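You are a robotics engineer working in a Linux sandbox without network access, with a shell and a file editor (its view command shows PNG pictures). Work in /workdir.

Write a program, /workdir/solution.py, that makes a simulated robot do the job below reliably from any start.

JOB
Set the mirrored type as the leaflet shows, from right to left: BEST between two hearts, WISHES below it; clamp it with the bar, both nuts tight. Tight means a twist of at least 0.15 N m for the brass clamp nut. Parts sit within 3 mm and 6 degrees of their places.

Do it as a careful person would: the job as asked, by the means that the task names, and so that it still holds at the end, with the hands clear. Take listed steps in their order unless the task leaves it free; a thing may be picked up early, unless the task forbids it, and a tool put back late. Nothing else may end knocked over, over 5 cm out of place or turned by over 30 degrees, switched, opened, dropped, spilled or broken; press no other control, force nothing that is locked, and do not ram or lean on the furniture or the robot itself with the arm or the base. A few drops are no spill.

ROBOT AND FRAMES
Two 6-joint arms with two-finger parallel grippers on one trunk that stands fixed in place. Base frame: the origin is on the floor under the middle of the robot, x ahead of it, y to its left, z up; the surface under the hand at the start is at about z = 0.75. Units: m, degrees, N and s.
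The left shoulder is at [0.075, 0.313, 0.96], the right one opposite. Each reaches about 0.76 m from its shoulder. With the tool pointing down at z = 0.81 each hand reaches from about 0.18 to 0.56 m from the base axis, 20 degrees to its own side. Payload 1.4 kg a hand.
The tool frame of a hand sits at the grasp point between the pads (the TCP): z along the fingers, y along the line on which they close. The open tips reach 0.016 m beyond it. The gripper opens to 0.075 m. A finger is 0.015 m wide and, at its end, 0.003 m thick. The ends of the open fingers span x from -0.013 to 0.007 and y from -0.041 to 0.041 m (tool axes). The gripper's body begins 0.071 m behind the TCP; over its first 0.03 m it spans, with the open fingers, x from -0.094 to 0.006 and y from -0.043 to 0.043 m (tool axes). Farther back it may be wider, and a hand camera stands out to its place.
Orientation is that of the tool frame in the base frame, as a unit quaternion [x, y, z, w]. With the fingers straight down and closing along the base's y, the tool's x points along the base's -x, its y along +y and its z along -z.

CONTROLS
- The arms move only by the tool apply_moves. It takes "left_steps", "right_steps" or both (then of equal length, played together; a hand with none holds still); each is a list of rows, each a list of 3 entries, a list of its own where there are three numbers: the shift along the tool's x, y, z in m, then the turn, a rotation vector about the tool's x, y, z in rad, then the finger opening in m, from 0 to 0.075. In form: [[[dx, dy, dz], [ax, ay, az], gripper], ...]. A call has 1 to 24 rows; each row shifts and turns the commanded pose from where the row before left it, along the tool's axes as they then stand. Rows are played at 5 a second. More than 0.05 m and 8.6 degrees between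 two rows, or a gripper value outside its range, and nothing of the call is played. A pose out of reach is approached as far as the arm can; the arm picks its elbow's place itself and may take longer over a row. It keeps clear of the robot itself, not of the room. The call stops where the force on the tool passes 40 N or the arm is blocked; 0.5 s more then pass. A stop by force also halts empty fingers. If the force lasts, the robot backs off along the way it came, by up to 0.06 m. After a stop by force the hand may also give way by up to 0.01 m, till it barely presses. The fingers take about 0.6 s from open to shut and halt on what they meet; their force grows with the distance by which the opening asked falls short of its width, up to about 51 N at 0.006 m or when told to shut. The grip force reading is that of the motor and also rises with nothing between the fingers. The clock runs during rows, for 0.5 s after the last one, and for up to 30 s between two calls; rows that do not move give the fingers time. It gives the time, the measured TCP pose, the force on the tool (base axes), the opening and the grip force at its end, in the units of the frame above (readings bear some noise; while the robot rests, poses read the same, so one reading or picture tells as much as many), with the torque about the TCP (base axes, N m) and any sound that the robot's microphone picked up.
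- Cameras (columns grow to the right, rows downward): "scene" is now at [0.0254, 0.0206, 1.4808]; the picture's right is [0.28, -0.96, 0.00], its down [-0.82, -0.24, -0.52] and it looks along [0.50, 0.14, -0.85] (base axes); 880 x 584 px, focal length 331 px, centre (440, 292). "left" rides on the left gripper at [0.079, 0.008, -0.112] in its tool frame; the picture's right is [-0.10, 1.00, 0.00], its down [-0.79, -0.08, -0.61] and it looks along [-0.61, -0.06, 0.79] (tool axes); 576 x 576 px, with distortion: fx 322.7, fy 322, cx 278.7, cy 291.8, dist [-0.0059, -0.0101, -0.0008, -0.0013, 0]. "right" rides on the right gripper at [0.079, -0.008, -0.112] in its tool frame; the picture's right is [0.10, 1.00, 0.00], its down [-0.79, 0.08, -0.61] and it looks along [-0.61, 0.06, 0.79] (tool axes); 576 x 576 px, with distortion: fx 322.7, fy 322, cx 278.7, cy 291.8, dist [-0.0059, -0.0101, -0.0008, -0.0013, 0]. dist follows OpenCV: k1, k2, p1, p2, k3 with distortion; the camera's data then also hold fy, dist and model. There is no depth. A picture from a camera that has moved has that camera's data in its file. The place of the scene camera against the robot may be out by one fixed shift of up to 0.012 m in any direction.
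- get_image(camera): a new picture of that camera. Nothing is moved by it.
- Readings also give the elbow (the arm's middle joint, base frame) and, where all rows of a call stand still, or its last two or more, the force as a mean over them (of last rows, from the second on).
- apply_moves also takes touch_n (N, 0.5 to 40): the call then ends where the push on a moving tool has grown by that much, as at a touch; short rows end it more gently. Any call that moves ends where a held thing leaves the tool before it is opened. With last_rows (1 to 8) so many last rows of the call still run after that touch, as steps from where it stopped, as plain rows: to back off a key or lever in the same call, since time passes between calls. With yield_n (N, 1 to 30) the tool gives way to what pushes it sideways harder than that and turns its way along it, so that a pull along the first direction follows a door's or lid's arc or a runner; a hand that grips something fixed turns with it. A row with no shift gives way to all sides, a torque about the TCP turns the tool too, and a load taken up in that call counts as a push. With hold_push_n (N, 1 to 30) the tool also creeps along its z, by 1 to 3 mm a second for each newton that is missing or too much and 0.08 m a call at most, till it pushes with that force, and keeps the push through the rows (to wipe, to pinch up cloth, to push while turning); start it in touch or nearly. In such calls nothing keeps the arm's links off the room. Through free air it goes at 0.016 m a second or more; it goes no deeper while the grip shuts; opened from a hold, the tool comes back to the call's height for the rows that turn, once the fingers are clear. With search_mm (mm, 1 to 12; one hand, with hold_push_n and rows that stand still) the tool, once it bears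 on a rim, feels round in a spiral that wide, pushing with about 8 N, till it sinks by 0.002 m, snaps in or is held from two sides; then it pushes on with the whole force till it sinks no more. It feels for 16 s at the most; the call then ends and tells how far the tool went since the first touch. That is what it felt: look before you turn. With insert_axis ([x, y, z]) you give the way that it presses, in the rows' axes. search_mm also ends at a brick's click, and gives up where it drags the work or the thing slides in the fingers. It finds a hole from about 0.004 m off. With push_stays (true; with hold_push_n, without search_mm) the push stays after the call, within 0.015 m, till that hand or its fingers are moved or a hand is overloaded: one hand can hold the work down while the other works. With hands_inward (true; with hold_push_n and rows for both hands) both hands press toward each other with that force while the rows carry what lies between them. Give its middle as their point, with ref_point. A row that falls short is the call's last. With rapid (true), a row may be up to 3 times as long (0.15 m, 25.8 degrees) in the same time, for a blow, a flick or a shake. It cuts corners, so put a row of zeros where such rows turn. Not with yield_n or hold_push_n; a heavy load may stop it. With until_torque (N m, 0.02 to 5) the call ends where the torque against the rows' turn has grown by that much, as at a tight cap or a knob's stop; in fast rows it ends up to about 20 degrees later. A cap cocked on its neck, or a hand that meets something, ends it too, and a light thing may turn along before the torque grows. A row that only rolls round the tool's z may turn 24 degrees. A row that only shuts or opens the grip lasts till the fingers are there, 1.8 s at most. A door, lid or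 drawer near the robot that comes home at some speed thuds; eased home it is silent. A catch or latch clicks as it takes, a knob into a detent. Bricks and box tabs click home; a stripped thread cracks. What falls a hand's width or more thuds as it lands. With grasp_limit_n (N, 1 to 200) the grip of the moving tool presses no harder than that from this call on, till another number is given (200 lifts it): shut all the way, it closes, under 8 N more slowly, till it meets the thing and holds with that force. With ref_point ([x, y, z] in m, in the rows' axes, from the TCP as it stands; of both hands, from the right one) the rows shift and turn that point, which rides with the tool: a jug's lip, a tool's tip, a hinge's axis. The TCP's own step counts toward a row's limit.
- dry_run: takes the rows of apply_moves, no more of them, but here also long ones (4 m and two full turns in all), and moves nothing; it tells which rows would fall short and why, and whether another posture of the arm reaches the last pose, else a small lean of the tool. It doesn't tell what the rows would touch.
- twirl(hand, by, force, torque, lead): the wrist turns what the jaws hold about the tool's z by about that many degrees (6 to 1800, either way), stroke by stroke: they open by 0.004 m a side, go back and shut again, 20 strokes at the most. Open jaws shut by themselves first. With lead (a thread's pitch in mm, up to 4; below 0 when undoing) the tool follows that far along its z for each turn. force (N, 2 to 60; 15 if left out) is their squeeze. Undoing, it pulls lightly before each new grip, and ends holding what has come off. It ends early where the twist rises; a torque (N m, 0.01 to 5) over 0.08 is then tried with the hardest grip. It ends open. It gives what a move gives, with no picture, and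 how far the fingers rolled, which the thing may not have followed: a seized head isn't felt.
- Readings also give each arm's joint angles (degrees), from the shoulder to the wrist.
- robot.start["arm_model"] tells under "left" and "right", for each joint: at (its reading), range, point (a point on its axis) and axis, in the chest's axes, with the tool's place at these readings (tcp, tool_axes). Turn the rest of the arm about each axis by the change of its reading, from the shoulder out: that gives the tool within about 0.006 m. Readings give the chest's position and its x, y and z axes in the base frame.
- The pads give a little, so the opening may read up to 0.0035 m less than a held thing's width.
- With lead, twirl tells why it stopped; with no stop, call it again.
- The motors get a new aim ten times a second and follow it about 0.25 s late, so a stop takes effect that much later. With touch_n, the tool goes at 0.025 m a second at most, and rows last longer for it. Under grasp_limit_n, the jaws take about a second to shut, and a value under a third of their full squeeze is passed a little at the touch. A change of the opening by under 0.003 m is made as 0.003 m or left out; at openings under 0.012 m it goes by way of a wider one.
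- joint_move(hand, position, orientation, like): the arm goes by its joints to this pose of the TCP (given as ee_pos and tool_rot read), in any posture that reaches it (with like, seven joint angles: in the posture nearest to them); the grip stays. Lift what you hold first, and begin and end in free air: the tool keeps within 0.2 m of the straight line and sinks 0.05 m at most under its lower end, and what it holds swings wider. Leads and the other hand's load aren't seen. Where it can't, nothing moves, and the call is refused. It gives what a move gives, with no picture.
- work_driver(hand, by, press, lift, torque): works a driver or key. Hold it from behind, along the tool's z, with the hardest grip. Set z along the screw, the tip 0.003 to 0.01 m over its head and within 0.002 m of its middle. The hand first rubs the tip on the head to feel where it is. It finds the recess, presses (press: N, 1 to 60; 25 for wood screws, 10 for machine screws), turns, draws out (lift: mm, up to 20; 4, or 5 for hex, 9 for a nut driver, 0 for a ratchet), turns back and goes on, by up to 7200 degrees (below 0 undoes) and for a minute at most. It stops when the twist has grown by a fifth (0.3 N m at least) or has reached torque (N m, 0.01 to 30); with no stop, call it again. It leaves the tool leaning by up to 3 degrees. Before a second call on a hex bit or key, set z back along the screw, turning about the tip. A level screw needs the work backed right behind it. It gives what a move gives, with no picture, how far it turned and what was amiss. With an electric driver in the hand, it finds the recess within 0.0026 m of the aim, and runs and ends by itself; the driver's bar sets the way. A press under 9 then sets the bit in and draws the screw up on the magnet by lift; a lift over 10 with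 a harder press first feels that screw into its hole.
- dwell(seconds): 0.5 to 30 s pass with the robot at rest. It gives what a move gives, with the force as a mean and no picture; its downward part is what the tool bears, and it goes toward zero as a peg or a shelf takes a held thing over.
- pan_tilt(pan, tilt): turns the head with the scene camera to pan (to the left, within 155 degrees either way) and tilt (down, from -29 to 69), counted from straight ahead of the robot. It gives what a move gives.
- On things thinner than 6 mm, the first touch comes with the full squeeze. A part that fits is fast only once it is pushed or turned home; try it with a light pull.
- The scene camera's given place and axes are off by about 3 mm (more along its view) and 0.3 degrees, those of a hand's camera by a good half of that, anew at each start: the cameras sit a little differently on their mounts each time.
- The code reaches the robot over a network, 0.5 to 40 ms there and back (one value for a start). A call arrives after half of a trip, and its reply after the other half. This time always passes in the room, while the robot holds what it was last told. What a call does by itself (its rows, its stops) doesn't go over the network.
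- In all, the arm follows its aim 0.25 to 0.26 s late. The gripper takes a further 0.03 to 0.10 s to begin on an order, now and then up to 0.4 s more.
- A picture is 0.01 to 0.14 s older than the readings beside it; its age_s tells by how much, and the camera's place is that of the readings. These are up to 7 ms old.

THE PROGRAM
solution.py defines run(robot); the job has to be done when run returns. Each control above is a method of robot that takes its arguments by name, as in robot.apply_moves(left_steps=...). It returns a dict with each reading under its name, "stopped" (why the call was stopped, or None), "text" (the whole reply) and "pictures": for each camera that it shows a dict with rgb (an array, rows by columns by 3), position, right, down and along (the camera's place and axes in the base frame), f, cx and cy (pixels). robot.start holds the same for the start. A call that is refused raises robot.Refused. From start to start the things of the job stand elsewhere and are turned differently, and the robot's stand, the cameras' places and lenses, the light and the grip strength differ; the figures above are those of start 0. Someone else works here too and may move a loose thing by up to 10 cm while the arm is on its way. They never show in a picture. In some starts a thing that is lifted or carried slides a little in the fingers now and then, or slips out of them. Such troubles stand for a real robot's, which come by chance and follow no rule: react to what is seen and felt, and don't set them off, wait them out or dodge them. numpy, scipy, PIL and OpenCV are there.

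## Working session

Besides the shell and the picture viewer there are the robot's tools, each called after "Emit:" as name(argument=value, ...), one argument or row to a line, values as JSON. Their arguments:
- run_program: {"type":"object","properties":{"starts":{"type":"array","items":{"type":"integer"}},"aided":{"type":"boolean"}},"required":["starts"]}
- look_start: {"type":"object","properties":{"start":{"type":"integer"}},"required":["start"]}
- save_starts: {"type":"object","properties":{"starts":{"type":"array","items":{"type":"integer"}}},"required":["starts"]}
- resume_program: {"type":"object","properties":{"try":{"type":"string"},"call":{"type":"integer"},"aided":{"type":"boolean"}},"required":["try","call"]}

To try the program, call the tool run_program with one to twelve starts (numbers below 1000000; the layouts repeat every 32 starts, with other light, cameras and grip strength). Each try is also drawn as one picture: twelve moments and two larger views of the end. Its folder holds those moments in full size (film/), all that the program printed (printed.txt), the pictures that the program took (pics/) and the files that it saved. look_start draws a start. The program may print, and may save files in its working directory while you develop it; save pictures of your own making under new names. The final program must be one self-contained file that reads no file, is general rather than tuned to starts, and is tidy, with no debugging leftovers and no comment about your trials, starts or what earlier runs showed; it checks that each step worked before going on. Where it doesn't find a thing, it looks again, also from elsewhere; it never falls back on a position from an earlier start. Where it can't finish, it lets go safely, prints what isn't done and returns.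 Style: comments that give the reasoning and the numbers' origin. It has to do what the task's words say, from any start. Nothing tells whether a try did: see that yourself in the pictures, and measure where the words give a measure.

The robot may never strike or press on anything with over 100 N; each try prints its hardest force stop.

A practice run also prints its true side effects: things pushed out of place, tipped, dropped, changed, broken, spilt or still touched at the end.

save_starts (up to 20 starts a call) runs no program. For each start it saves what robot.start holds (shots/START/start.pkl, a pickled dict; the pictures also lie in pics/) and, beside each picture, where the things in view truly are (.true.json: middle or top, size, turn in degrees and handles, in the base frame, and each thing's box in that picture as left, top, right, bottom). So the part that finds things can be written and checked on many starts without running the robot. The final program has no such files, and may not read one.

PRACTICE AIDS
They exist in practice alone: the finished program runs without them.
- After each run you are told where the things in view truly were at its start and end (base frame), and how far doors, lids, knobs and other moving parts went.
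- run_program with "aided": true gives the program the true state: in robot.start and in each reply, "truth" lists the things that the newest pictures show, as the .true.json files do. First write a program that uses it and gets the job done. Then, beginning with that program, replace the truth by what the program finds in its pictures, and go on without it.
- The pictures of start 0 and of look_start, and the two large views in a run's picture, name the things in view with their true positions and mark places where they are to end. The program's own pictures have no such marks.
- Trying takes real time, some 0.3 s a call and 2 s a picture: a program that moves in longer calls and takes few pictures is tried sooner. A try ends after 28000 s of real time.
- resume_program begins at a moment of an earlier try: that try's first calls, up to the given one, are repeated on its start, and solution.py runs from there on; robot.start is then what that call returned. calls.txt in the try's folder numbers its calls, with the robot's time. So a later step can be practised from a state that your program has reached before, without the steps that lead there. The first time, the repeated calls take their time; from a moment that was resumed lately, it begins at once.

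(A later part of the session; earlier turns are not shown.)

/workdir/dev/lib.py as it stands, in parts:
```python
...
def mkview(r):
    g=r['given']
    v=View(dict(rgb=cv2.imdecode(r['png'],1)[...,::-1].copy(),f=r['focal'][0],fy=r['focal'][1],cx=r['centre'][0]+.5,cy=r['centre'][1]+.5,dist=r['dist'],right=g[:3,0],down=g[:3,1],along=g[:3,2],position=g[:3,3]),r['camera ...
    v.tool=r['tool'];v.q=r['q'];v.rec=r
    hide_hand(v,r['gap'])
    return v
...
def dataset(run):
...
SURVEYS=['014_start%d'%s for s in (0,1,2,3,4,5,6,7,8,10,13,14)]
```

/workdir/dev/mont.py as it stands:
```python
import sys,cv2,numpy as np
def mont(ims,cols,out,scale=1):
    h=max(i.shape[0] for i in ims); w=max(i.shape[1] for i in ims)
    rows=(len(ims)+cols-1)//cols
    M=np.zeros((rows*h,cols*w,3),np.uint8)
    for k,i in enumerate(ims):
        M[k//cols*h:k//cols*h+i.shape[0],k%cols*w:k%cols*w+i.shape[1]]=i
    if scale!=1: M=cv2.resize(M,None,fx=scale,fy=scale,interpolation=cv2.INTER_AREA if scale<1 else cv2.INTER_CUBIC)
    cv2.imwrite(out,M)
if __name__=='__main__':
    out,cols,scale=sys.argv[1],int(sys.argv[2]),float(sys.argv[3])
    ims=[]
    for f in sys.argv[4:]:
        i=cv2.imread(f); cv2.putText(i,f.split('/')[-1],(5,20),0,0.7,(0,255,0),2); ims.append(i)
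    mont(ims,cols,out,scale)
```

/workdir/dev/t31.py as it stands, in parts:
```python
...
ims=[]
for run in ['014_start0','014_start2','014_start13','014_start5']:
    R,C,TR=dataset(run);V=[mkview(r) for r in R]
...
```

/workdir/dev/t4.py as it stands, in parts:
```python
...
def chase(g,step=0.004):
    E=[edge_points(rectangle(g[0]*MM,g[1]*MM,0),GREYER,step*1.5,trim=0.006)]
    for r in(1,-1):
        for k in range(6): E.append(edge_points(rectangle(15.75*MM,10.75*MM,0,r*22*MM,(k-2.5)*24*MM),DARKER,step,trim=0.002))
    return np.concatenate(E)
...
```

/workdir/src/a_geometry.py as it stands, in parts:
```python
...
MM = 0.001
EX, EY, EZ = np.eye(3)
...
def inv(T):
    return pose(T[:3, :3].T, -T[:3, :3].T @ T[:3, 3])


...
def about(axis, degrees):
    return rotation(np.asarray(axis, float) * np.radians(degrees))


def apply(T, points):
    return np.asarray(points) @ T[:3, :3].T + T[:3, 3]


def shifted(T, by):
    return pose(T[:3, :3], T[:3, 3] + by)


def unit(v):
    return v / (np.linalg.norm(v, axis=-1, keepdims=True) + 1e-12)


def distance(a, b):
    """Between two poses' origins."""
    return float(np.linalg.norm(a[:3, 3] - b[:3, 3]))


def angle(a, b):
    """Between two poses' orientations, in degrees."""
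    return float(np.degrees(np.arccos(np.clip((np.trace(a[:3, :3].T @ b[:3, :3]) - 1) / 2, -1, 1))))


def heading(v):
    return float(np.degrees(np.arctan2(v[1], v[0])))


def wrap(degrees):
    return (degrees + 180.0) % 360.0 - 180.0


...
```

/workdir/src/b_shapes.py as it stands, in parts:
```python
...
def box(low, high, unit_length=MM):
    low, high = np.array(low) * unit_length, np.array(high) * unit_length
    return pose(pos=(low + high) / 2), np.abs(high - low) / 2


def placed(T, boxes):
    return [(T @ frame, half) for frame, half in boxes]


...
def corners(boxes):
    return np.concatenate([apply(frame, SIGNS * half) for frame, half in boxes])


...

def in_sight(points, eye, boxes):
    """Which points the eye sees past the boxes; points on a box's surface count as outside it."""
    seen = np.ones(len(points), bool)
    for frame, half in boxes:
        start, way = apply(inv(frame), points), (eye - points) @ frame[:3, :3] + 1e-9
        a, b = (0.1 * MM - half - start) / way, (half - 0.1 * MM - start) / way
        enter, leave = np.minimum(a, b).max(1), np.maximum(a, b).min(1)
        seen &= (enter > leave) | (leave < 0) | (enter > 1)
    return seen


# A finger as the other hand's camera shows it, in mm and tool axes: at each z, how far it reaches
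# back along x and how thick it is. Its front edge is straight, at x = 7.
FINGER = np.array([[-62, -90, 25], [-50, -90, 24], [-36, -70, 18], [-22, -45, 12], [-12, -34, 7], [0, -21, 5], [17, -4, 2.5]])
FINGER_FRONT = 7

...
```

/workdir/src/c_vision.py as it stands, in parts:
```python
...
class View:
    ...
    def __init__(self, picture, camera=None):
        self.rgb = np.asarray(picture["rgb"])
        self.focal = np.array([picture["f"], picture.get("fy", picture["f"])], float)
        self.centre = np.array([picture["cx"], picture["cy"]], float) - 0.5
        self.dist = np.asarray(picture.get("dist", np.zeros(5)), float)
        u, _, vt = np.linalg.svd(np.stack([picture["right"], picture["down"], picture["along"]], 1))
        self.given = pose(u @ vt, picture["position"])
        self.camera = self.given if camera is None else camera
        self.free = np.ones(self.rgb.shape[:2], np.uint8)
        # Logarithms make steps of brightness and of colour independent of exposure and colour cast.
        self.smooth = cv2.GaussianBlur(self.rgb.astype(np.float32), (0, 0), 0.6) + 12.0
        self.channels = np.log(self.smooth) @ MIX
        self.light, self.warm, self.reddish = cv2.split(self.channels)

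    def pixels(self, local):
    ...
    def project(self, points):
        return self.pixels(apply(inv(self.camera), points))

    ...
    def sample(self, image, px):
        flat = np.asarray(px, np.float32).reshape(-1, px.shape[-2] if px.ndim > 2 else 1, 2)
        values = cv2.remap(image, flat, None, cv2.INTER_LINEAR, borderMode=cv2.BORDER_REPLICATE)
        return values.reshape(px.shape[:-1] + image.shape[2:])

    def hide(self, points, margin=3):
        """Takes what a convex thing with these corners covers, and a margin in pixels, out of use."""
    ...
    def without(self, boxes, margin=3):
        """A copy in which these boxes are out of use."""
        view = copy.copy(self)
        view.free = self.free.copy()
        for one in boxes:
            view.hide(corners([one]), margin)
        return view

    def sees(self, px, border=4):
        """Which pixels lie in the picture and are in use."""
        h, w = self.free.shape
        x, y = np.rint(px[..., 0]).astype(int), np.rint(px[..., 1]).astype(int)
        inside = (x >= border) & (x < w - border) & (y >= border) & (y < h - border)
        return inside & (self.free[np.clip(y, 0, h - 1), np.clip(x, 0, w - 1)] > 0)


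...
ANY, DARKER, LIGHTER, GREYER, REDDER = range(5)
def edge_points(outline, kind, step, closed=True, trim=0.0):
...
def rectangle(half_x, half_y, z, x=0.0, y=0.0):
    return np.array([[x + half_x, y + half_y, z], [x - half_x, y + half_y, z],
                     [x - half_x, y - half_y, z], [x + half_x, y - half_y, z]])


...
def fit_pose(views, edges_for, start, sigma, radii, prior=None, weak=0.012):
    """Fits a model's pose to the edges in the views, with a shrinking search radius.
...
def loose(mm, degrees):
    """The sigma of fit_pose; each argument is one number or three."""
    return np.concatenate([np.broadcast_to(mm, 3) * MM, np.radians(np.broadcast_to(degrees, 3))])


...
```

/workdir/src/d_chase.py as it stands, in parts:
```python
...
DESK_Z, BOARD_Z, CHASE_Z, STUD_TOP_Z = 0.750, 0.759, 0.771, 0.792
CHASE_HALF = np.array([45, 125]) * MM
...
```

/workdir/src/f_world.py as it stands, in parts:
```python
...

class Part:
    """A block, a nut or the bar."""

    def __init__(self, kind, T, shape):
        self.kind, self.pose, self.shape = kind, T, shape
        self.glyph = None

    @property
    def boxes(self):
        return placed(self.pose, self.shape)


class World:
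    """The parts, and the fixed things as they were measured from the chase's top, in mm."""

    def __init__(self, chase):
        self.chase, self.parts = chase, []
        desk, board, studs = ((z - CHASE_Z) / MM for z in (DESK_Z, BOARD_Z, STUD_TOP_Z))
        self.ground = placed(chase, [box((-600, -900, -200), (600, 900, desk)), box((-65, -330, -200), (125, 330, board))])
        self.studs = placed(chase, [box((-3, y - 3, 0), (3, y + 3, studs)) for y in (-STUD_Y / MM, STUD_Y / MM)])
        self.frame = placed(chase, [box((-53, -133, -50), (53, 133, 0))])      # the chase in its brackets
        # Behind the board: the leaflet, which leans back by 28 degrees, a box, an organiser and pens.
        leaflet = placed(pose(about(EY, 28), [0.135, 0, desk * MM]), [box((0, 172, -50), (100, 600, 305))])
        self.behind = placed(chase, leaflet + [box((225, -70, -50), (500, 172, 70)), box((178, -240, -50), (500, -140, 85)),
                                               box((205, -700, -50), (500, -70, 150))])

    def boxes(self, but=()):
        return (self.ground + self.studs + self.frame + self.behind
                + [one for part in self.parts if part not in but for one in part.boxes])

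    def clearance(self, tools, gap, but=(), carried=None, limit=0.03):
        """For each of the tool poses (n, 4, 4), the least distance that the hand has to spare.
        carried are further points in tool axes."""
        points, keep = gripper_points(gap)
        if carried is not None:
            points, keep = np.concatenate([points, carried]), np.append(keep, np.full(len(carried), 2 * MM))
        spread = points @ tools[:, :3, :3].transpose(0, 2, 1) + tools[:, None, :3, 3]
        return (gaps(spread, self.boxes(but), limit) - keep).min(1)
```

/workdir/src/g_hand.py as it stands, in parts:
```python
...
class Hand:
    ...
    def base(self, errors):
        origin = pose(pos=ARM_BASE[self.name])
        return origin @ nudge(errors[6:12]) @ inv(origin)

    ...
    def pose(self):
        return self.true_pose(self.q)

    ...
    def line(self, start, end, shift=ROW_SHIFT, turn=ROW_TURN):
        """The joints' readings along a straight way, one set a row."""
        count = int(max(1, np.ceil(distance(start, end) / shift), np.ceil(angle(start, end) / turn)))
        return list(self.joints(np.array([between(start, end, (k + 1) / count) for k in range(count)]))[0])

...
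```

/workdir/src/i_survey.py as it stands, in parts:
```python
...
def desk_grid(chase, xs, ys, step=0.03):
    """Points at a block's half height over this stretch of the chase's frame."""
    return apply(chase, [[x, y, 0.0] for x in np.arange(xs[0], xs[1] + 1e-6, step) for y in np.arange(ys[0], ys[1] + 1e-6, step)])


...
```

View /tmp/a.png

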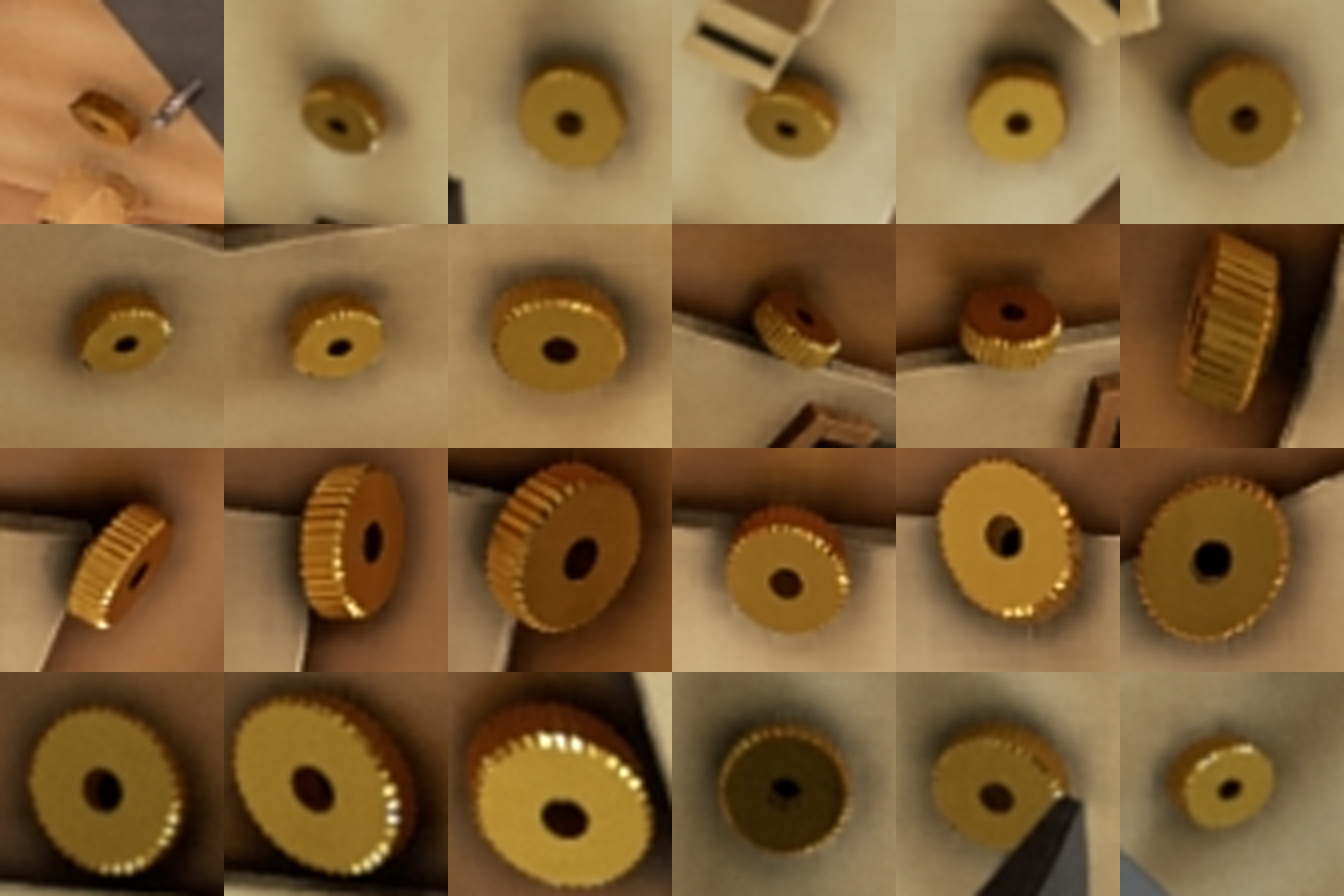

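View /tmp/b.png

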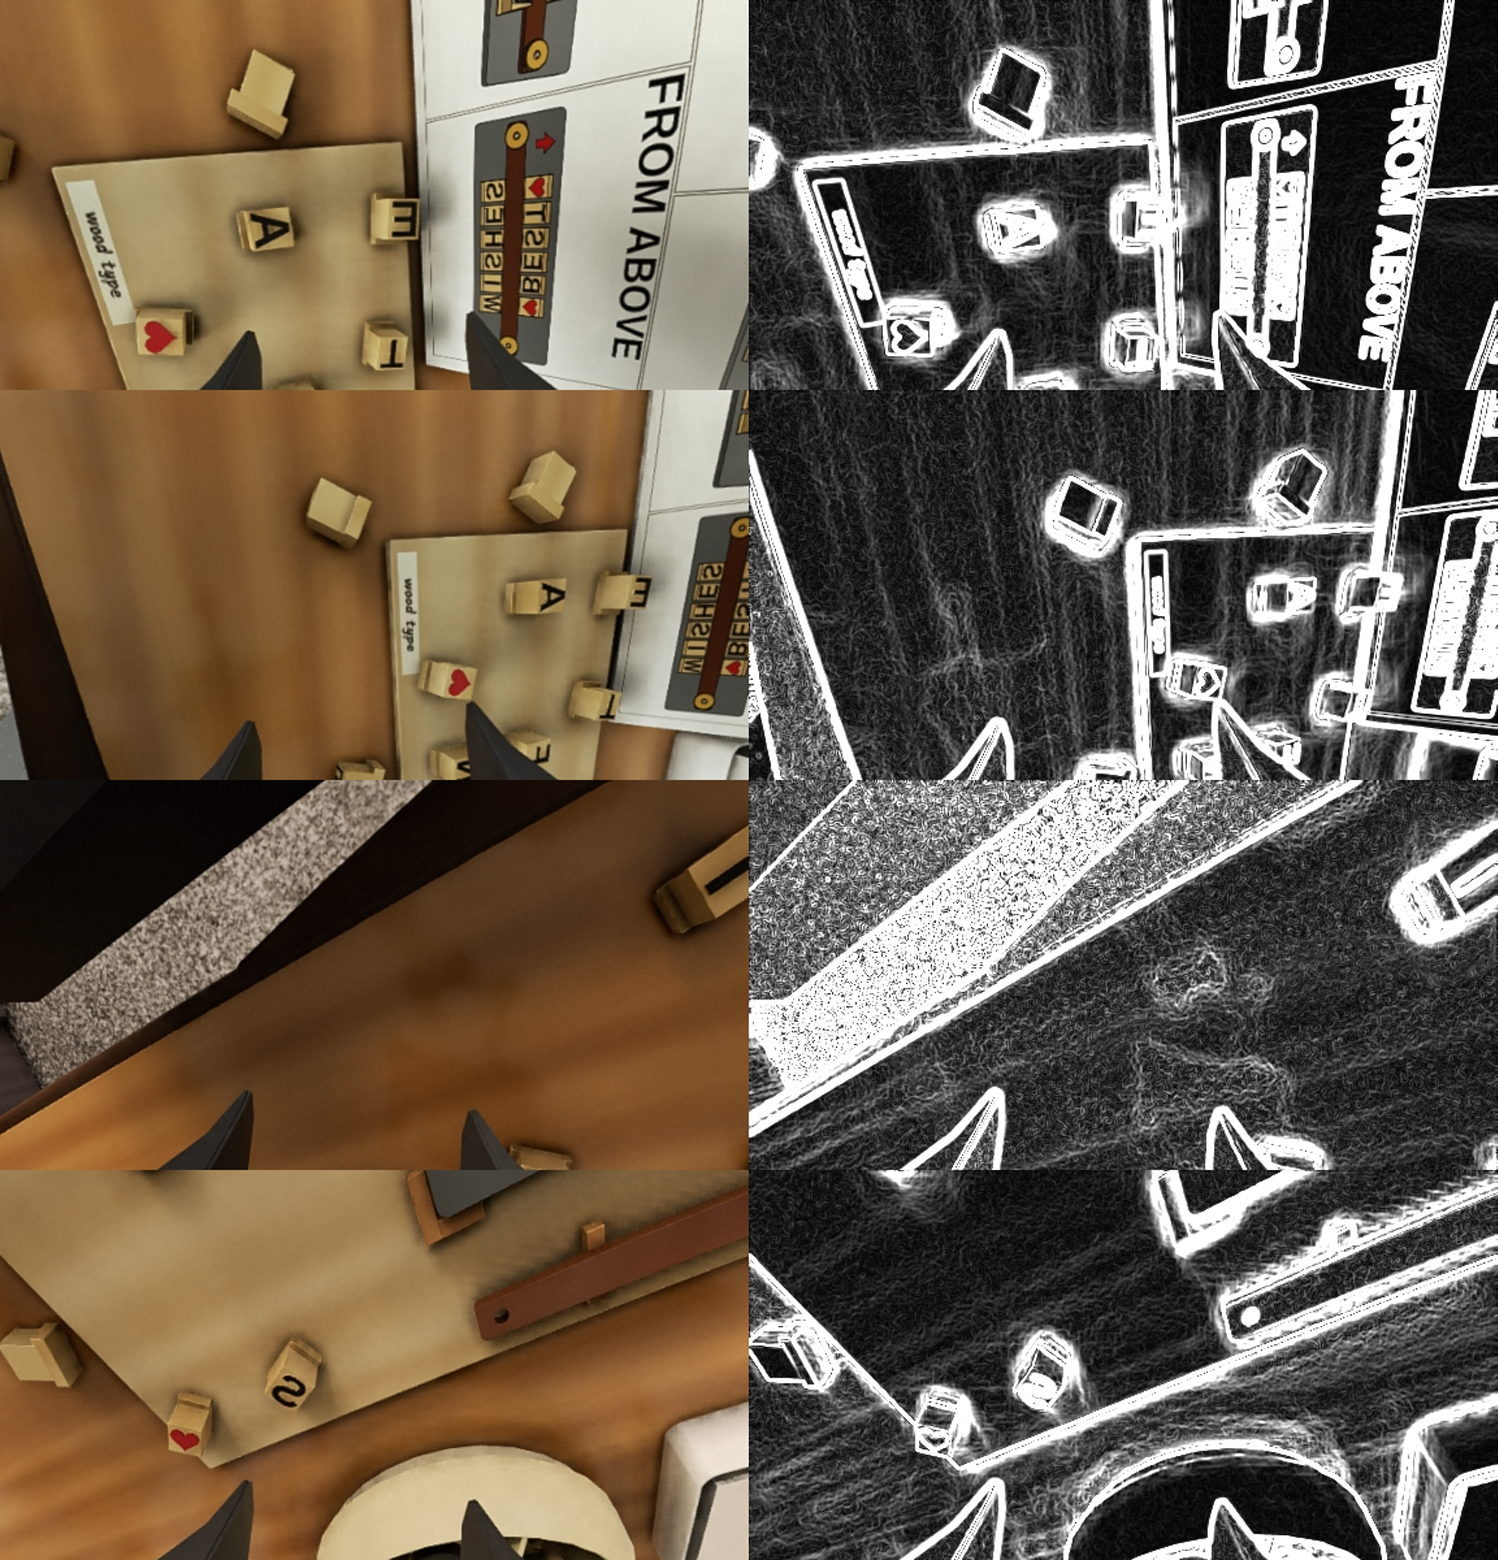

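```bash
cd /workdir; cat > src/e_parts.py <<'E'
# ---------------------------------------------------------------- the loose parts
# Sizes (mm) were fitted to close pictures. A block's frame lies in its middle: z toward the letter,
# x the letter's up. Its foot sticks out along x, and the bar clamps it there.

FOOT_TOP, BODY_TOP, LETTER_TOP, FOOT_HALF, BODY_HALF, WIDTH_HALF = -7, 14.1, 15, 14.9, 11, 10

# The mirrored letters as traced from above, "right,up" in mm; further outlines are holes.
LETTERS = {
    "heart": ["0,5.1 -2,6.9 -4.6,7.7 -7.3,6.4 -8.8,3.4 -7.9,.4 0,-7.7 7.9,.4 8.8,3.4 7.3,6.4 4.6,7.7 2,6.9"],
    "B": ["8.2,9.4 -2,9.4 -5.4,8.3 -6.9,6.2 -7.1,4 -6.3,2.1 -4.4,.6 -7,-.9 -8.2,-3.3 -8.1,-5.5 -7,-7.4 -5,-8.7 "
          "-2.2,-9.4 8.2,-9.4", "4.4,1.8 -.8,1.8 -2.7,2.5 -3.3,4.2 -2.8,5.9 -1,6.6 4.4,6.6",
          "4.4,-6.6 -1.6,-6.6 -3.6,-5.8 -4.4,-3.8 -3.7,-1.8 -1.8,-1 4.4,-1"],
    "E": ["7.7,9.4 -7.1,9.4 -7.1,6.6 3.8,6.6 3.8,1.6 -6.3,1.6 -6.3,-1.3 3.8,-1.3 3.8,-6.6 -7.7,-6.6 -7.7,-9.4 7.7,-9.4"],
    "S": ["-1.5,9.4 -4.2,8.8 -6.4,7.1 -7.3,4.9 -3.8,4.4 -2.1,6.4 .9,6.8 2.8,6.2 3.6,4.4 2.5,2.7 -3.9,1 -6.3,-.4 "
          "-7.8,-3 -7.4,-6.2 -5.7,-8.1 -3.2,-9.2 1.9,-9.4 5,-8.5 7,-6.8 8,-4.6 4.4,-4 2.6,-6.3 -.6,-6.7 -3.3,-5.8 "
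          "-4.1,-3.9 -2.6,-2 3.2,-.5 5.6,.7 7.2,3.3 6.8,6.6 5.1,8.3 2.3,9.3"],
    "T": ["8.1,9.4 -8.1,9.4 -8.1,6.6 -1.9,6.6 -1.9,-9.4 1.9,-9.4 1.9,6.6 8.1,6.6"],
    "W": ["-8.8,9.4 -5.4,-9.4 -2.4,-9.4 0,4.5 2.4,-9.4 5.4,-9.4 8.8,9.4 6.2,9.4 3.8,-4.5 1.3,9.4 -1.3,9.4 -3.8,-4.5 "
          "-6.2,9.4"],
    "I": ["1.9,9.4 -1.9,9.4 -1.9,-9.4 1.9,-9.4"],
    "H": ["-4.2,9.4 -8,9.4 -8,-9.4 -4.2,-9.4 -4.2,-1.25 4.2,-1.25 4.2,-9.4 8,-9.4 8,9.4 4.2,9.4 4.2,1.9 -4.2,1.9"],
    "A": ["2.2,9.4 -2.2,9.4 -8.8,-9.4 -5.2,-9.4 -3.6,-4.6 3.6,-4.6 5.2,-9.4 8.8,-9.4", "0,6 2.5,-1.7 -2.5,-1.7"],
    "F": ["6.9,9.4 -7,9.4 -7,6.5 3.1,6.5 3.1,.4 -6.7,.4 -6.7,-2.5 3.1,-2.5 3.1,-9.4 6.9,-9.4"],
    "N": ["8,9.4 3.6,9.4 -4.6,-4.4 -4.6,9.4 -8,9.4 -8,-9.4 -3.5,-9.4 4.6,4.6 4.6,-9.4 8,-9.4"],
}
OUTLINES = {name: [np.array([[float(up), -float(right), LETTER_TOP] for right, up in (p.split(",") for p in text.split())]) * MM
                   for text in texts] for name, texts in LETTERS.items()}
LETTER_EDGES = {name: np.concatenate([edge_points(outline, DARKER, 2 * MM) for outline in outlines])
                for name, outlines in OUTLINES.items()}
HALF_TURN = pose(about(EZ, 180))


def ring(radius, z, count, kind=ANY):
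    turn = np.arange(count) * 2 * np.pi / count
    c, s, flat = np.cos(turn), np.sin(turn), 0 * turn
    return np.column_stack([c * radius * MM, s * radius * MM, flat + z * MM, np.sign(z) * -s, np.sign(z) * c, flat, flat + kind])


def block_outline(step):
    profile = [(FOOT_HALF, -15), (FOOT_HALF, FOOT_TOP), (BODY_HALF, FOOT_TOP), (BODY_HALF, BODY_TOP)]
    profile += [(-x, z) for x, z in reversed(profile)]
    ends = np.array([[(x, y, z) for x, z in profile] for y in (-WIDTH_HALF, WIDTH_HALF)]) * MM
    return np.concatenate([edge_points(end, ANY, step, trim=0.8 * MM) for end in ends]
                          + [edge_points(pair, ANY, step, False, 1 * MM) for pair in zip(*ends)])


class Part:
    """A loose thing. Its kind gives its boxes, its edges (fine and coarse), which of these an eye
    sees, and its stances: how it can lie, each with the turn after which it looks the same."""

    glyph, place = None, None

    def __init__(self, T):
        self.pose = T

    @property
    def boxes(self):
        return placed(self.pose, self.shape)

    @classmethod
    def visible(cls, edges, eye):
        return in_sight(edges[:, :3], eye, cls.shape)

    def edges(self, eye):
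        return self.fine[self.visible(self.fine, eye)]


class Block(Part):
    shape = [box((-FOOT_HALF, -WIDTH_HALF, -15), (FOOT_HALF, WIDTH_HALF, FOOT_TOP)),
             box((-BODY_HALF, -WIDTH_HALF, -15), (BODY_HALF, WIDTH_HALF, BODY_TOP))]
    hull = corners(shape)
    fine, coarse = block_outline(2 * MM), block_outline(4.5 * MM)
    # Upright, on its T-shaped side, on its front (leaning on foot and top edge), on its letter.
    stances = [(np.eye(3), 180), (about(EX, 90), 360), (about(EY, 100.4), 360), (about(EX, 180), 180)]

    def edges(self, eye):
        own = super().edges(eye)
        if self.glyph is None or unit(eye - EZ * LETTER_TOP * MM)[2] < 0.3:
            return own
        # The letter is raised and dark all over: on the camera's side its outline is that of its base.
        letter = LETTER_EDGES[self.glyph].copy()
        letter[(np.cross(letter[:, 3:6], EZ) * (eye - letter[:, :3])).sum(1) > 0, 2] = BODY_TOP * MM
        # The face's own rim is so close to the letter that the two would be mistaken.
        return np.concatenate([own[own[:, 2] < (BODY_TOP - 0.1) * MM], letter])


class Nut(Part):
    """A knurled disc, 24 by 10 mm, with its axis along z. Three boxes stand in for the disc."""
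    shape = placed(pose(), [(pose(about(EZ, turn)), np.array([11.6, 6.2, 5]) * MM) for turn in (0, 45, 90, 135)])
    hull = np.concatenate([ring(12, z, 24)[:, :3] for z in (-5, 5)])
    fine = np.concatenate([ring(11.7, z, 36) for z in (-4.6, 4.6)] + [ring(2.9, z, 12, DARKER) for z in (-5, 5)])
    coarse = fine[::2]
    stances = [(np.eye(3), 0), (about(EX, 90), 180)]

    @classmethod
    def visible(cls, edges, eye):
        way = unit(eye - edges[:, :3])
        from_side = (way[..., :2] * unit(edges[:, :2])).sum(-1) > 0
        return (way[..., 2] * np.sign(edges[:, 2]) > 0.15) | (from_side & (edges[:, 6] == ANY))
E
python3 - <<'E'
p='/workdir/src/b_shapes.py';s=open(p).read()
a=s.index('def in_sight');b=s.index('# A finger as')
s=s[:a]+'''def in_sight(points, eye, boxes):
    """Which points an eye, or eyes of shape (n, 1, 3), see past the boxes. Points on a box's
    surface count as outside it."""
    seen = True
    for frame, half in boxes:
        start, way = apply(inv(frame), points), (eye - points) @ frame[:3, :3] + 1e-9
        a, b = (0.1 * MM - half - start) / way, (half - 0.1 * MM - start) / way
        low, high = np.minimum(a, b), np.maximum(a, b)
        enter = np.maximum(np.maximum(low[..., 0], low[..., 1]), low[..., 2])
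        leave = np.minimum(np.minimum(high[..., 0], high[..., 1]), high[..., 2])
        seen = seen & ((enter > leave) | (leave < 0) | (enter > 1))
    return seen


'''+s[b:]
open(p,'w').write(s)
p='/workdir/src/f_world.py';s=open(p).read()
a=s.index('class Part');b=s.index('class World')
open(p,'w').write(s[:a]+s[b:])
E
cat > dev/t32.py <<'E'
from lib import *
R,C,TR=dataset('014_start2')
# ortho mosaic of the board to measure the fixed features
for run,out in (('014_start2','/tmp/a.png'),):
    R,C,TR=dataset(run);V=[mkview(r) for r in R]
    xs=np.arange(200,-300,-.5)*MM;ys=np.arange(450,-450,-.5)*MM
    P=apply(C,np.stack(np.broadcast_arrays(xs[:,None],ys[None,:],BOARD_Z-CHASE_Z),-1))
    acc=np.zeros(P.shape[:2]+(3,));w=np.zeros(P.shape[:2])+1e-30
    for v in V:
        px=v.project(P);d=v.camera[:3,3]-P;k=v.sees(px)*(unit(d)[...,2]**2/np.linalg.norm(d,axis=-1))**14*(apply(inv(v.camera),P)[...,2]>.05)
        acc+=v.sample(v.rgb,px)*k[...,None];w+=k
    im=np.ascontiguousarray((acc/w[...,None]).astype(np.uint8)[...,::-1])
    for x in range(-300,201,50): cv2.line(im,(0,(200-x)*2),(1800,(200-x)*2),(0,160,0));cv2.putText(im,str(x),(0,(200-x)*2),0,.5,(255,255,255))
    for y in range(-450,451,50): cv2.line(im,((450-y)*2,0),((450-y)*2,1000),(0,160,0));cv2.putText(im,str(y),((450-y)*2,990),0,.5,(255,255,255))
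    cv2.imwrite(out,im)
E
cd dev; python3 t32.py
```

```text
(no output)
```

View /tmp/a.png

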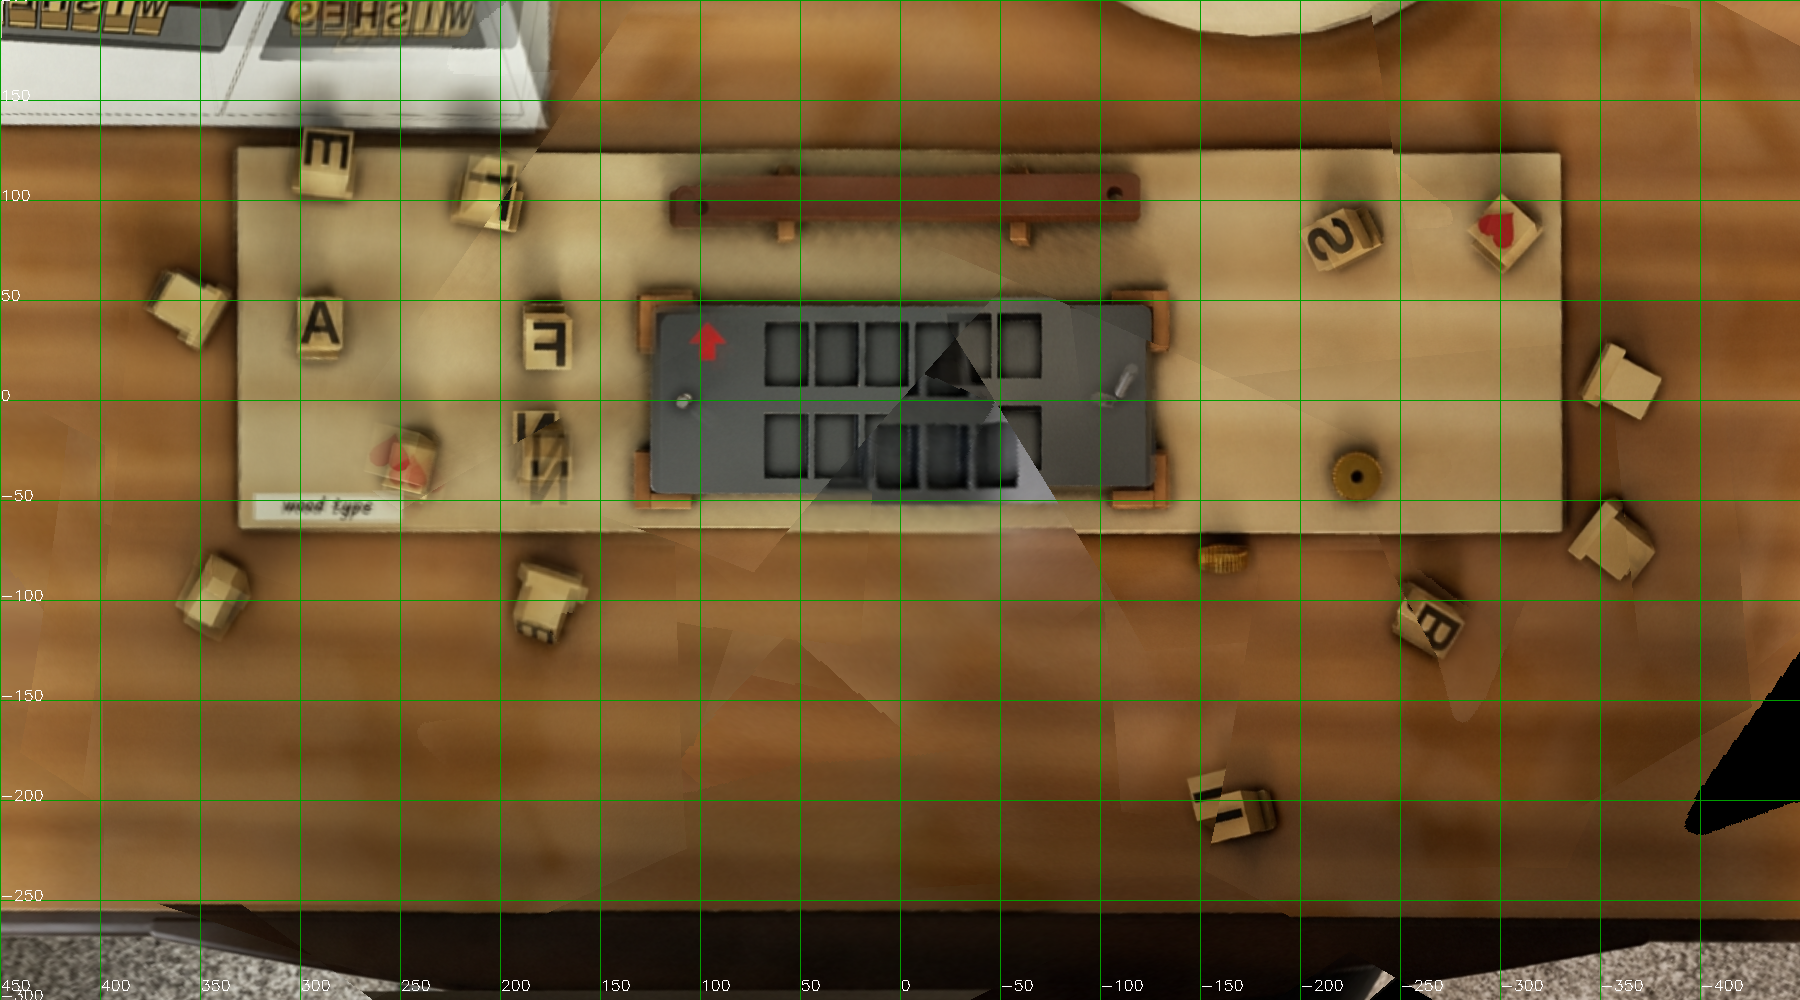

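```bash
cd /workdir; cat > src/j_find.py <<'E'
# ---------------------------------------------------------------- finding parts in pictures

REACH_PX = 4.0      # an edge this far from the model's no longer counts
BORDER = 80


def trace(view):
    """Gives the view its sharp edges, and for 8 directions a map of the nearness (0 to 255) of one."""
    if view.nearness is not None:
        return
    weighted = view.channels[..., :2] * np.float32([1.0, 0.85])
    gx, gy = (cv2.Sobel(weighted, cv2.CV_32F, *d, scale=0.125) for d in ((1, 0), (0, 1)))
    size = np.hypot(gx, gy)
    # A shadow's slope stays when it is blurred; a real edge's falls to half.
    sharp = size - np.hypot(cv2.GaussianBlur(gx, (0, 0), 2.0), cv2.GaussianBlur(gy, (0, 0), 2.0))
    warm = sharp[..., 1] > sharp[..., 0]
    gx, gy, sharp = (np.where(warm, a[..., 1], a[..., 0]) for a in (gx, gy, sharp))
    grain = np.median(np.abs(sharp[view.free > 0])) * np.maximum(1.0, 90 / view.smooth[..., 1])
    view.edges = (cv2.Canny((gx * 4000).astype(np.int16), (gy * 4000).astype(np.int16), 60, 120, L2gradient=True) > 0) \
        & (sharp > 0.004 + 2.0 * grain) & (view.free > 0)
    direction = np.arctan2(gy, gx) / (np.pi / 8)
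    maps = []
    for k in range(8):
        far = cv2.distanceTransform((~(view.edges & (np.abs((direction - k + 4) % 8 - 4) < 1.1))).astype(np.uint8), cv2.DIST_L2, 3)
        maps.append(np.where(view.free > 0, 255 * np.maximum(0, 1 - far / REACH_PX), UNKNOWN).astype(np.uint8))
    view.nearness = np.pad(maps, ((0, 0), (BORDER, BORDER), (BORDER, BORDER)), constant_values=UNKNOWN)


UNKNOWN = 100      # what a hidden edge counts: more than bare wood, less than a match


def nearness(view, points, tangents, shifts):
    """The nearness of a like edge for each point and each shift in whole pixels."""
    px = view.project(points)
    along = view.project(points + 0.2 * MM * tangents) - px
    bins = np.rint(np.arctan2(along[:, 1], along[:, 0]) / (np.pi / 8) + 4).astype(int) % 8
    _, h, w = view.nearness.shape
    x, y = np.clip(np.rint(px).astype(int) + BORDER, 0, [w - 1, h - 1]).T
    return view.nearness.take(((bins * h + y) * w + x)[:, None] + (shifts[:, 1] * w + shifts[:, 0]), mode="clip")


def square(reach, step):
    line = np.arange(-int(reach / step + 1e-6), int(reach / step + 1e-6) + 1) * step
    return np.stack(np.meshgrid(line, line), -1).reshape(-1, 2)


def sweep(views, kind, poses, moves):
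    """How well the kind's outline fits in each of the poses, shifted by each of the moves."""
    total, count, middle = np.zeros((len(poses), len(moves))), np.zeros(len(poses)), poses[:, :3, 3].mean(0)
    for view in views:
        eyes = np.einsum("nij,ni->nj", poses[:, :3, :3], view.camera[:3, 3] - poses[:, :3, 3])
        which, edge = np.nonzero(kind.visible(kind.coarse, eyes[:, None]))
        points, tangents = (np.einsum("nij,nj->ni", poses[which, :3, :3], kind.coarse[edge, k:k + 3]) for k in (0, 3))
        shifts = np.rint(view.project(middle + moves) - view.project(middle)).astype(int)
        values = nearness(view, points + poses[which, :3, 3], tangents, shifts)
        total += np.add.reduceat(values, np.searchsorted(which, np.arange(len(poses))), dtype=np.uint16)
        count += np.bincount(which, minlength=len(poses))
    return total / count[:, None] / 255


FACE_STEP = 0.5 * MM
FACE_LINE = (np.arange(52) - 25.5) * FACE_STEP
FACE = np.stack(np.broadcast_arrays(FACE_LINE[:, None], FACE_LINE[None, :], 14.6 * MM), -1)


def letter_template(outlines):
    sheet = np.full((42 * 8, 38 * 8), 255, np.uint8)      # 21 by 19 mm of the face, drawn 8 times as fine
    cv2.fillPoly(sheet, [np.rint(o[:, 1::-1] / FACE_STEP * 8 + [151.5, 167.5]).astype(np.int32) for o in outlines], 0)
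    return cv2.GaussianBlur(cv2.resize(sheet, (38, 42), interpolation=cv2.INTER_AREA).astype(np.float32), (0, 0), 1.1)


TEMPLATES = {name: letter_template(outlines) for name, outlines in OUTLINES.items()}


def read_letter(T, views):
    """The glyph, its match (1 is perfect), the pose with the glyph the right way up, and the weight of
    the evidence; the weight is 0 where no view shows the face."""
    names, matches, weight = list(TEMPLATES), np.zeros((2, len(TEMPLATES))), 0.0
    for view in views:
        sight = apply(inv(T), view.camera[:3, 3]) - EZ * LETTER_TOP * MM
        px = view.project(apply(T, FACE))
        if unit(sight)[2] > 0.3 and view.sees(px[8:-8, 8:-8], 1).mean() > 0.95:
            face = view.sample(view.smooth[..., 1], px)
            trust = (unit(sight)[2] * 0.2 / np.linalg.norm(sight)) ** 2
            matches += trust * np.array([[cv2.matchTemplate(image, TEMPLATES[name], cv2.TM_CCOEFF_NORMED).max() for name in names]
                                         for image in (face, face[::-1, ::-1].copy())])
            weight += trust
    turned, best = np.unravel_index(matches.argmax(), matches.shape)
    return names[best], matches.max() / max(weight, 1e-6), T @ HALF_TURN if turned else T, weight


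def support(part, views):
    """How well the views bear the part out, from 0 to 1: the share of its edges that show, less the
    edges within its outline that it doesn't explain. Each view may be off by 2 pixels."""
    total, count, shifts = 0.0, 0.0, square(2, 1)
    for view in views:
        edges = part.edges(apply(inv(part.pose), view.camera[:3, 3]))
        edges = edges[view.sees(view.project(apply(part.pose, edges[:, :3])))]
        if len(edges) < 25:
            continue
        values = nearness(view, apply(part.pose, edges[:, :3]), edges[:, 3:6] @ part.pose[:3, :3].T, shifts) / 255
        shares = np.clip(2.2 * values - 0.9, 0, 1).mean(0)
        total, count = total + shares.max() * len(edges), count + len(edges)
    return total / (count + 8)


def refine(part, views, sigma=loose(3, 8), radii=(4, 3, 2)):
    """Fits the part's pose, reads a block's letter, and returns the support."""
    prior = part.pose
    part.pose = fit_pose(views, part.edges, part.pose, sigma, radii)[0]
    if isinstance(part, Block) and part.glyph is None:
        glyph, match, T, weight = read_letter(part.pose, views)
        part.match = match
        if weight > 0.1 and match > 0.7:
            part.glyph = glyph
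            part.pose = fit_pose(views, part.edges, T, sigma, (3, 2), prior=prior @ inv(part.pose) @ T)[0]
        elif weight > 0.5:
            return support(part, views) - 0.15
    return support(part, views)


def resting_poses(kind, world, spot, reach, step=10):
    """How a part of this kind can lie near the spot: flat, or leaning on the board's edge."""
    x, y, _ = apply(inv(world.chase), spot)
    beyond = {(-1, 0): -0.065 - x, (1, 0): x - 0.125, (0, 1): y - 0.33, (0, -1): -0.33 - y}
    floors = [(z, np.eye(3)) for z in {world.floor(spot + [dx, dy, 0]) for dx, dy in square(0.7 * reach, 0.7 * reach)}]
    for out, gap in beyond.items():
        if gap == max(beyond.values()) and abs(gap - 0.012) < reach:
            axis = world.chase[:3, :3] @ np.cross(EZ, [*out, 0])
            floors += [(DESK_Z, about(axis, tilt)) for tilt in ((23,) if kind is Block else (25, 47))]
    poses = []
    for (z, lean), (stance, period) in itertools.product(floors, kind.stances):
        for yaw in range(0, max(period, 1), step):
            R = lean @ about(EZ, yaw) @ stance
            poses.append(pose(R, [spot[0], spot[1], z - (kind.hull @ R[2]).min()]))
    return np.array(poses)


def showing(views, spot, most=4):
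    """The views that show the spot's surroundings, the most complete and nearest first."""
    around = spot + np.column_stack([square(0.02, 0.01), np.zeros(25)])
    seen = [(view.sees(view.project(around)).mean(), np.linalg.norm(view.camera[:3, 3] - spot), view) for view in views]
    return [view for share, away, view in sorted(seen, key=lambda s: s[1] / (s[0] + 0.01) ** 2) if share > 0.6 and away < 0.42][:most]


def identify(views, world, spot, kinds=(Block, Nut), reach=0.018):
    """The part that fits best near the spot, and its support."""
    views, best = showing(views, spot), (0.0, None)
    moves = np.column_stack([square(reach, 2 * MM), np.zeros(len(square(reach, 2 * MM)))])
    for kind in kinds if views else ():
        poses = resting_poses(kind, world, spot, reach)
        scores = sweep(views, kind, poses, moves)
        tried = []
        for k in np.argsort(-scores.max(1)):
            T = shifted(poses[k], moves[scores[k].argmax()])
            if scores[k].max() < max(0.42, scores.max() - 0.1) or len(tried) == (6 if kind is Block else 2):
                break
            if all(min(angle(T, other), angle(T @ HALF_TURN, other)) > 13 or distance(T, other) > 6 * MM for other in tried):
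                tried.append(T)
                part = kind(T)
                merit = refine(part, views)
                part.coarse_score = scores[k].max()
                best = max(best, (merit, part), key=lambda b: b[0])
    return best


def clutter(view, world, parts):
    """The length of unexplained edge per area round each pixel, in 1/pixel."""
    trace(view)
    clean = view.without(world.scenery)
    for part in parts:
        clean.hide(apply(part.pose, part.hull), 5)
    for line in world.lines:
        local = apply(inv(view.camera), line)
        cv2.polylines(clean.free, [np.rint(view.pixels(local[local[:, 2] > 0.03])).astype(np.int32)], False, 0, 9)
    return cv2.GaussianBlur((view.edges * clean.free).astype(np.float32), (0, 0), 11)


def discover(views, world, spots, log=None):
    """Adds to the world the parts that the views show near these spots."""
    cells = np.unique(np.rint((spots[:, None, :2] + square(0.02, 0.004)).reshape(-1, 2) / 0.004), axis=0) * 0.004
    cells = np.column_stack([cells, np.full(len(cells), DESK_Z + 0.018)])
    pixels = [view.project(cells) for view in views]
    ranges = np.array([np.linalg.norm(cells - view.camera[:3, 3], axis=1) for view in views])
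    seen = np.array([view.sees(px, 10) for view, px in zip(views, pixels)]) & (ranges < 0.42)
    untried, found, busy = np.ones(len(cells), bool), [], None
    for _ in range(40):
        if busy is None:
            busy = np.array([view.sample(clutter(view, world, world.parts), px) * view.focal[0] for view, px in zip(views, pixels)])
            busy = (np.sqrt(busy / ranges * MM) * seen).sum(0) ** 2 / (seen.sum(0) + 0.2) ** 2
        best = np.argmax(busy * untried)
        if busy[best] * untried[best] < 0.03:
            break
        merit, part = identify(views, world, cells[best])
        apart = part is not None and all(distance(part.pose, other.pose) > 0.016 for other in world.parts)
        if log is not None: log.append((busy[best], cells[best], merit, part, apart))
        if merit > 0.55 and apart:
            world.parts.append(part)
            found.append(part)
            busy = None
        untried &= np.linalg.norm(cells - cells[best], axis=1) > 0.014
    return found
E
python3 - <<'E'
p='/workdir/src/f_world.py';s=open(p).read()
s=s.replace('''
    def boxes(self''','''        self.rests = placed(chase, [box((78, y - 5, -50), (114, y + 5, 4)) for y in (-60, 60)])
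        # What shows edges in a picture without being a loose part: solid things, and the outlines of
        # the board and of the desk's front, and the board's label.
        self.scenery = (self.studs + self.rests + placed(chase, [box((-54, -134, board), (54, 134, 0)), box((86, -120, -4), (106, 120, 4)),
                        box((-61, 248, board), (-46, 325, board))]))
        outlines = [rectangle(0.095, 0.33, z * MM, 0.03) for z in (board, desk)] + [rectangle(0.3, 0.9, desk * MM, 0.045)]
        self.lines = [apply(chase, np.linspace(a, b, 30)) for outline in outlines for a, b in zip(outline, np.roll(outline, 1, 0))]

    def floor(self, point):
        """The height of what lies under a point."""
        x, y, _ = apply(inv(self.chase), point)
        if abs(x) < CHASE_HALF[0] and abs(y) < CHASE_HALF[1]:
            return CHASE_Z
        return BOARD_Z if abs(x - 0.03) < 0.095 and abs(y) < 0.33 else DESK_Z

    def boxes(self''')
open(p,'w').write(s)
p='/workdir/src/c_vision.py';s=open(p).read()
s=s.replace("""        self.light, self.warm, self.reddish = cv2.split(self.channels)
""","""        self.edges = self.nearness = None
""")
open(p,'w').write(s)
E
cat > dev/t33.py <<'E'
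from lib import *
def spots_all(C):
    return np.concatenate([desk_grid(C,(-.23,.16),(-.39,.39))])
def stance(T):
    return round(np.degrees(np.arccos(np.clip(T[2,2],-1,1))))
verbose=len(sys.argv)>1
for run in (['014_start'+a for a in sys.argv[1:]] or SURVEYS):
    R,C,TR=dataset(run);V=[mkview(r) for r in R];W=World(C);log=[];t0=time.time()
    sp=spots_all(C);l=apply(inv(C),sp);sp=sp[~((l[:,0]>.11)&(l[:,1]>.15))]
    discover(V,W,sp,log);out=[]
    left=list(TR)
    for b,c,m,p,ap in log:
        if p is None: out.append('none(%.2f)'%b);continue
        t=min(TR,key=lambda t:np.linalg.norm(t['p']-p.pose[:3,3]));d=(p.pose[:3,3]-t['p'])*1000;acc=p in W.parts
        dy=wrap(heading(p.pose[:3,0])-t['yaw']-90) if t['tilt']<40 and t['short']!='nut' else 0
        if t['short'] in 'i': dy=wrap(2*dy)/2
        tl=stance(p.pose);tl=min(tl,180-tl) if isinstance(p,Nut) else tl
        ok=np.linalg.norm(d)<4 and abs(tl-t['tilt'])<7 and abs(dy)<7 and (t['short']=='nut')==isinstance(p,Nut) and (p.glyph or t['short']).lower()==t['short']
        if acc and ok and t in left: left=[u for u in left if u is not t]
        s='%s%s%s:%s b%.2f m%.2f'%('' if acc else 'rej ','' if ok else 'BAD ',t['short'],p.glyph or type(p).__name__[0].lower(),b,m)
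        if acc and not ok or verbose: s+=' d%s tilt %d/%d yaw%.0f c%.2f'%(d.round().astype(int).tolist(),tl,t['tilt'],dy,p.coarse_score)
        if verbose or not (acc and ok): out.append(s if acc or verbose else '%.2f'%m)
    good=[m for b,c,m,p,ap in log if p in W.parts]
    print(run,'%.1fs'%(time.time()-t0),len(W.parts),'min %.2f'%min(good),'missed',[(t['short'],t['tilt']) for t in left],('\n   ' if verbose else '; ').join(['']+out))
E
sed -i 's/if acc and ok and t in left: left/if acc and ok: left/' dev/t33.py; cd dev; python3 t33.py 2
```

```text
014_start2 6.4s 17 min 0.64 missed [] 
   b:B b0.24 m0.77 d[-2, -1, 0] tilt 2/0 yaw1 c0.75
   f:F b0.23 m0.73 d[1, 1, -1] tilt 1/0 yaw0 c0.72
   s:S b0.21 m0.73 d[0, -1, 0] tilt 2/0 yaw3 c0.69
   a:A b0.20 m0.74 d[2, 1, 0] tilt 3/0 yaw2 c0.66
   n:N b0.19 m0.72 d[0, -1, -1] tilt 1/0 yaw-0 c0.68
   i:I b0.18 m0.64 d[-1, 0, -1] tilt 1/0 yaw-1 c0.64
   heart:heart b0.17 m0.67 d[0, 0, 2] tilt 2/0 yaw3 c0.62
   heart:heart b0.17 m0.79 d[-1, -1, 0] tilt 2/0 yaw-0 c0.66
   t:T b0.15 m0.79 d[2, 1, 0] tilt 0/0 yaw0 c0.71
   s:b b0.14 m0.78 d[-1, 1, 1] tilt 98/100 yaw0 c0.68
   h:H b0.14 m0.83 d[-1, -1, -1] tilt 90/90 yaw0 c0.68
   s:b b0.13 m0.77 d[-1, 0, 0] tilt 90/90 yaw0 c0.68
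   nut:n b0.13 m0.79 d[-1, 0, -1] tilt 3/0 yaw0 c0.76
   none(0.13)
   nut:n b0.13 m0.72 d[-2, 0, -2] tilt 89/90 yaw0 c0.73
   e:b b0.13 m0.76 d[0, 1, 1] tilt 89/90 yaw0 c0.67
   none(0.12)
   none(0.12)
   w:b b0.12 m0.78 d[0, 0, 1] tilt 89/90 yaw0 c0.66
   e:E b0.11 m0.79 d[2, 1, 1] tilt 1/0 yaw0 c0.67
   none(0.11)
   none(0.11)
   none(0.10)
   none(0.10)
   none(0.09)
   none(0.09)
   none(0.09)
   none(0.08)
   none(0.08)
   none(0.08)
   none(0.07)
   none(0.07)
   none(0.07)
   rej BAD e:n b0.07 m0.38 d[22, 33, -10] tilt 75/0 yaw-22 c0.46
   none(0.06)
   rej BAD s:b b0.06 m0.34 d[-198, -56, 3] tilt 99/90 yaw0 c0.44
   none(0.06)
   rej BAD s:n b0.06 m0.33 d[-194, -40, 2] tilt 87/90 yaw0 c0.46
   rej BAD e:n b0.06 m0.38 d[27, 86, -9] tilt 74/0 yaw-19 c0.43
   none(0.06)
```

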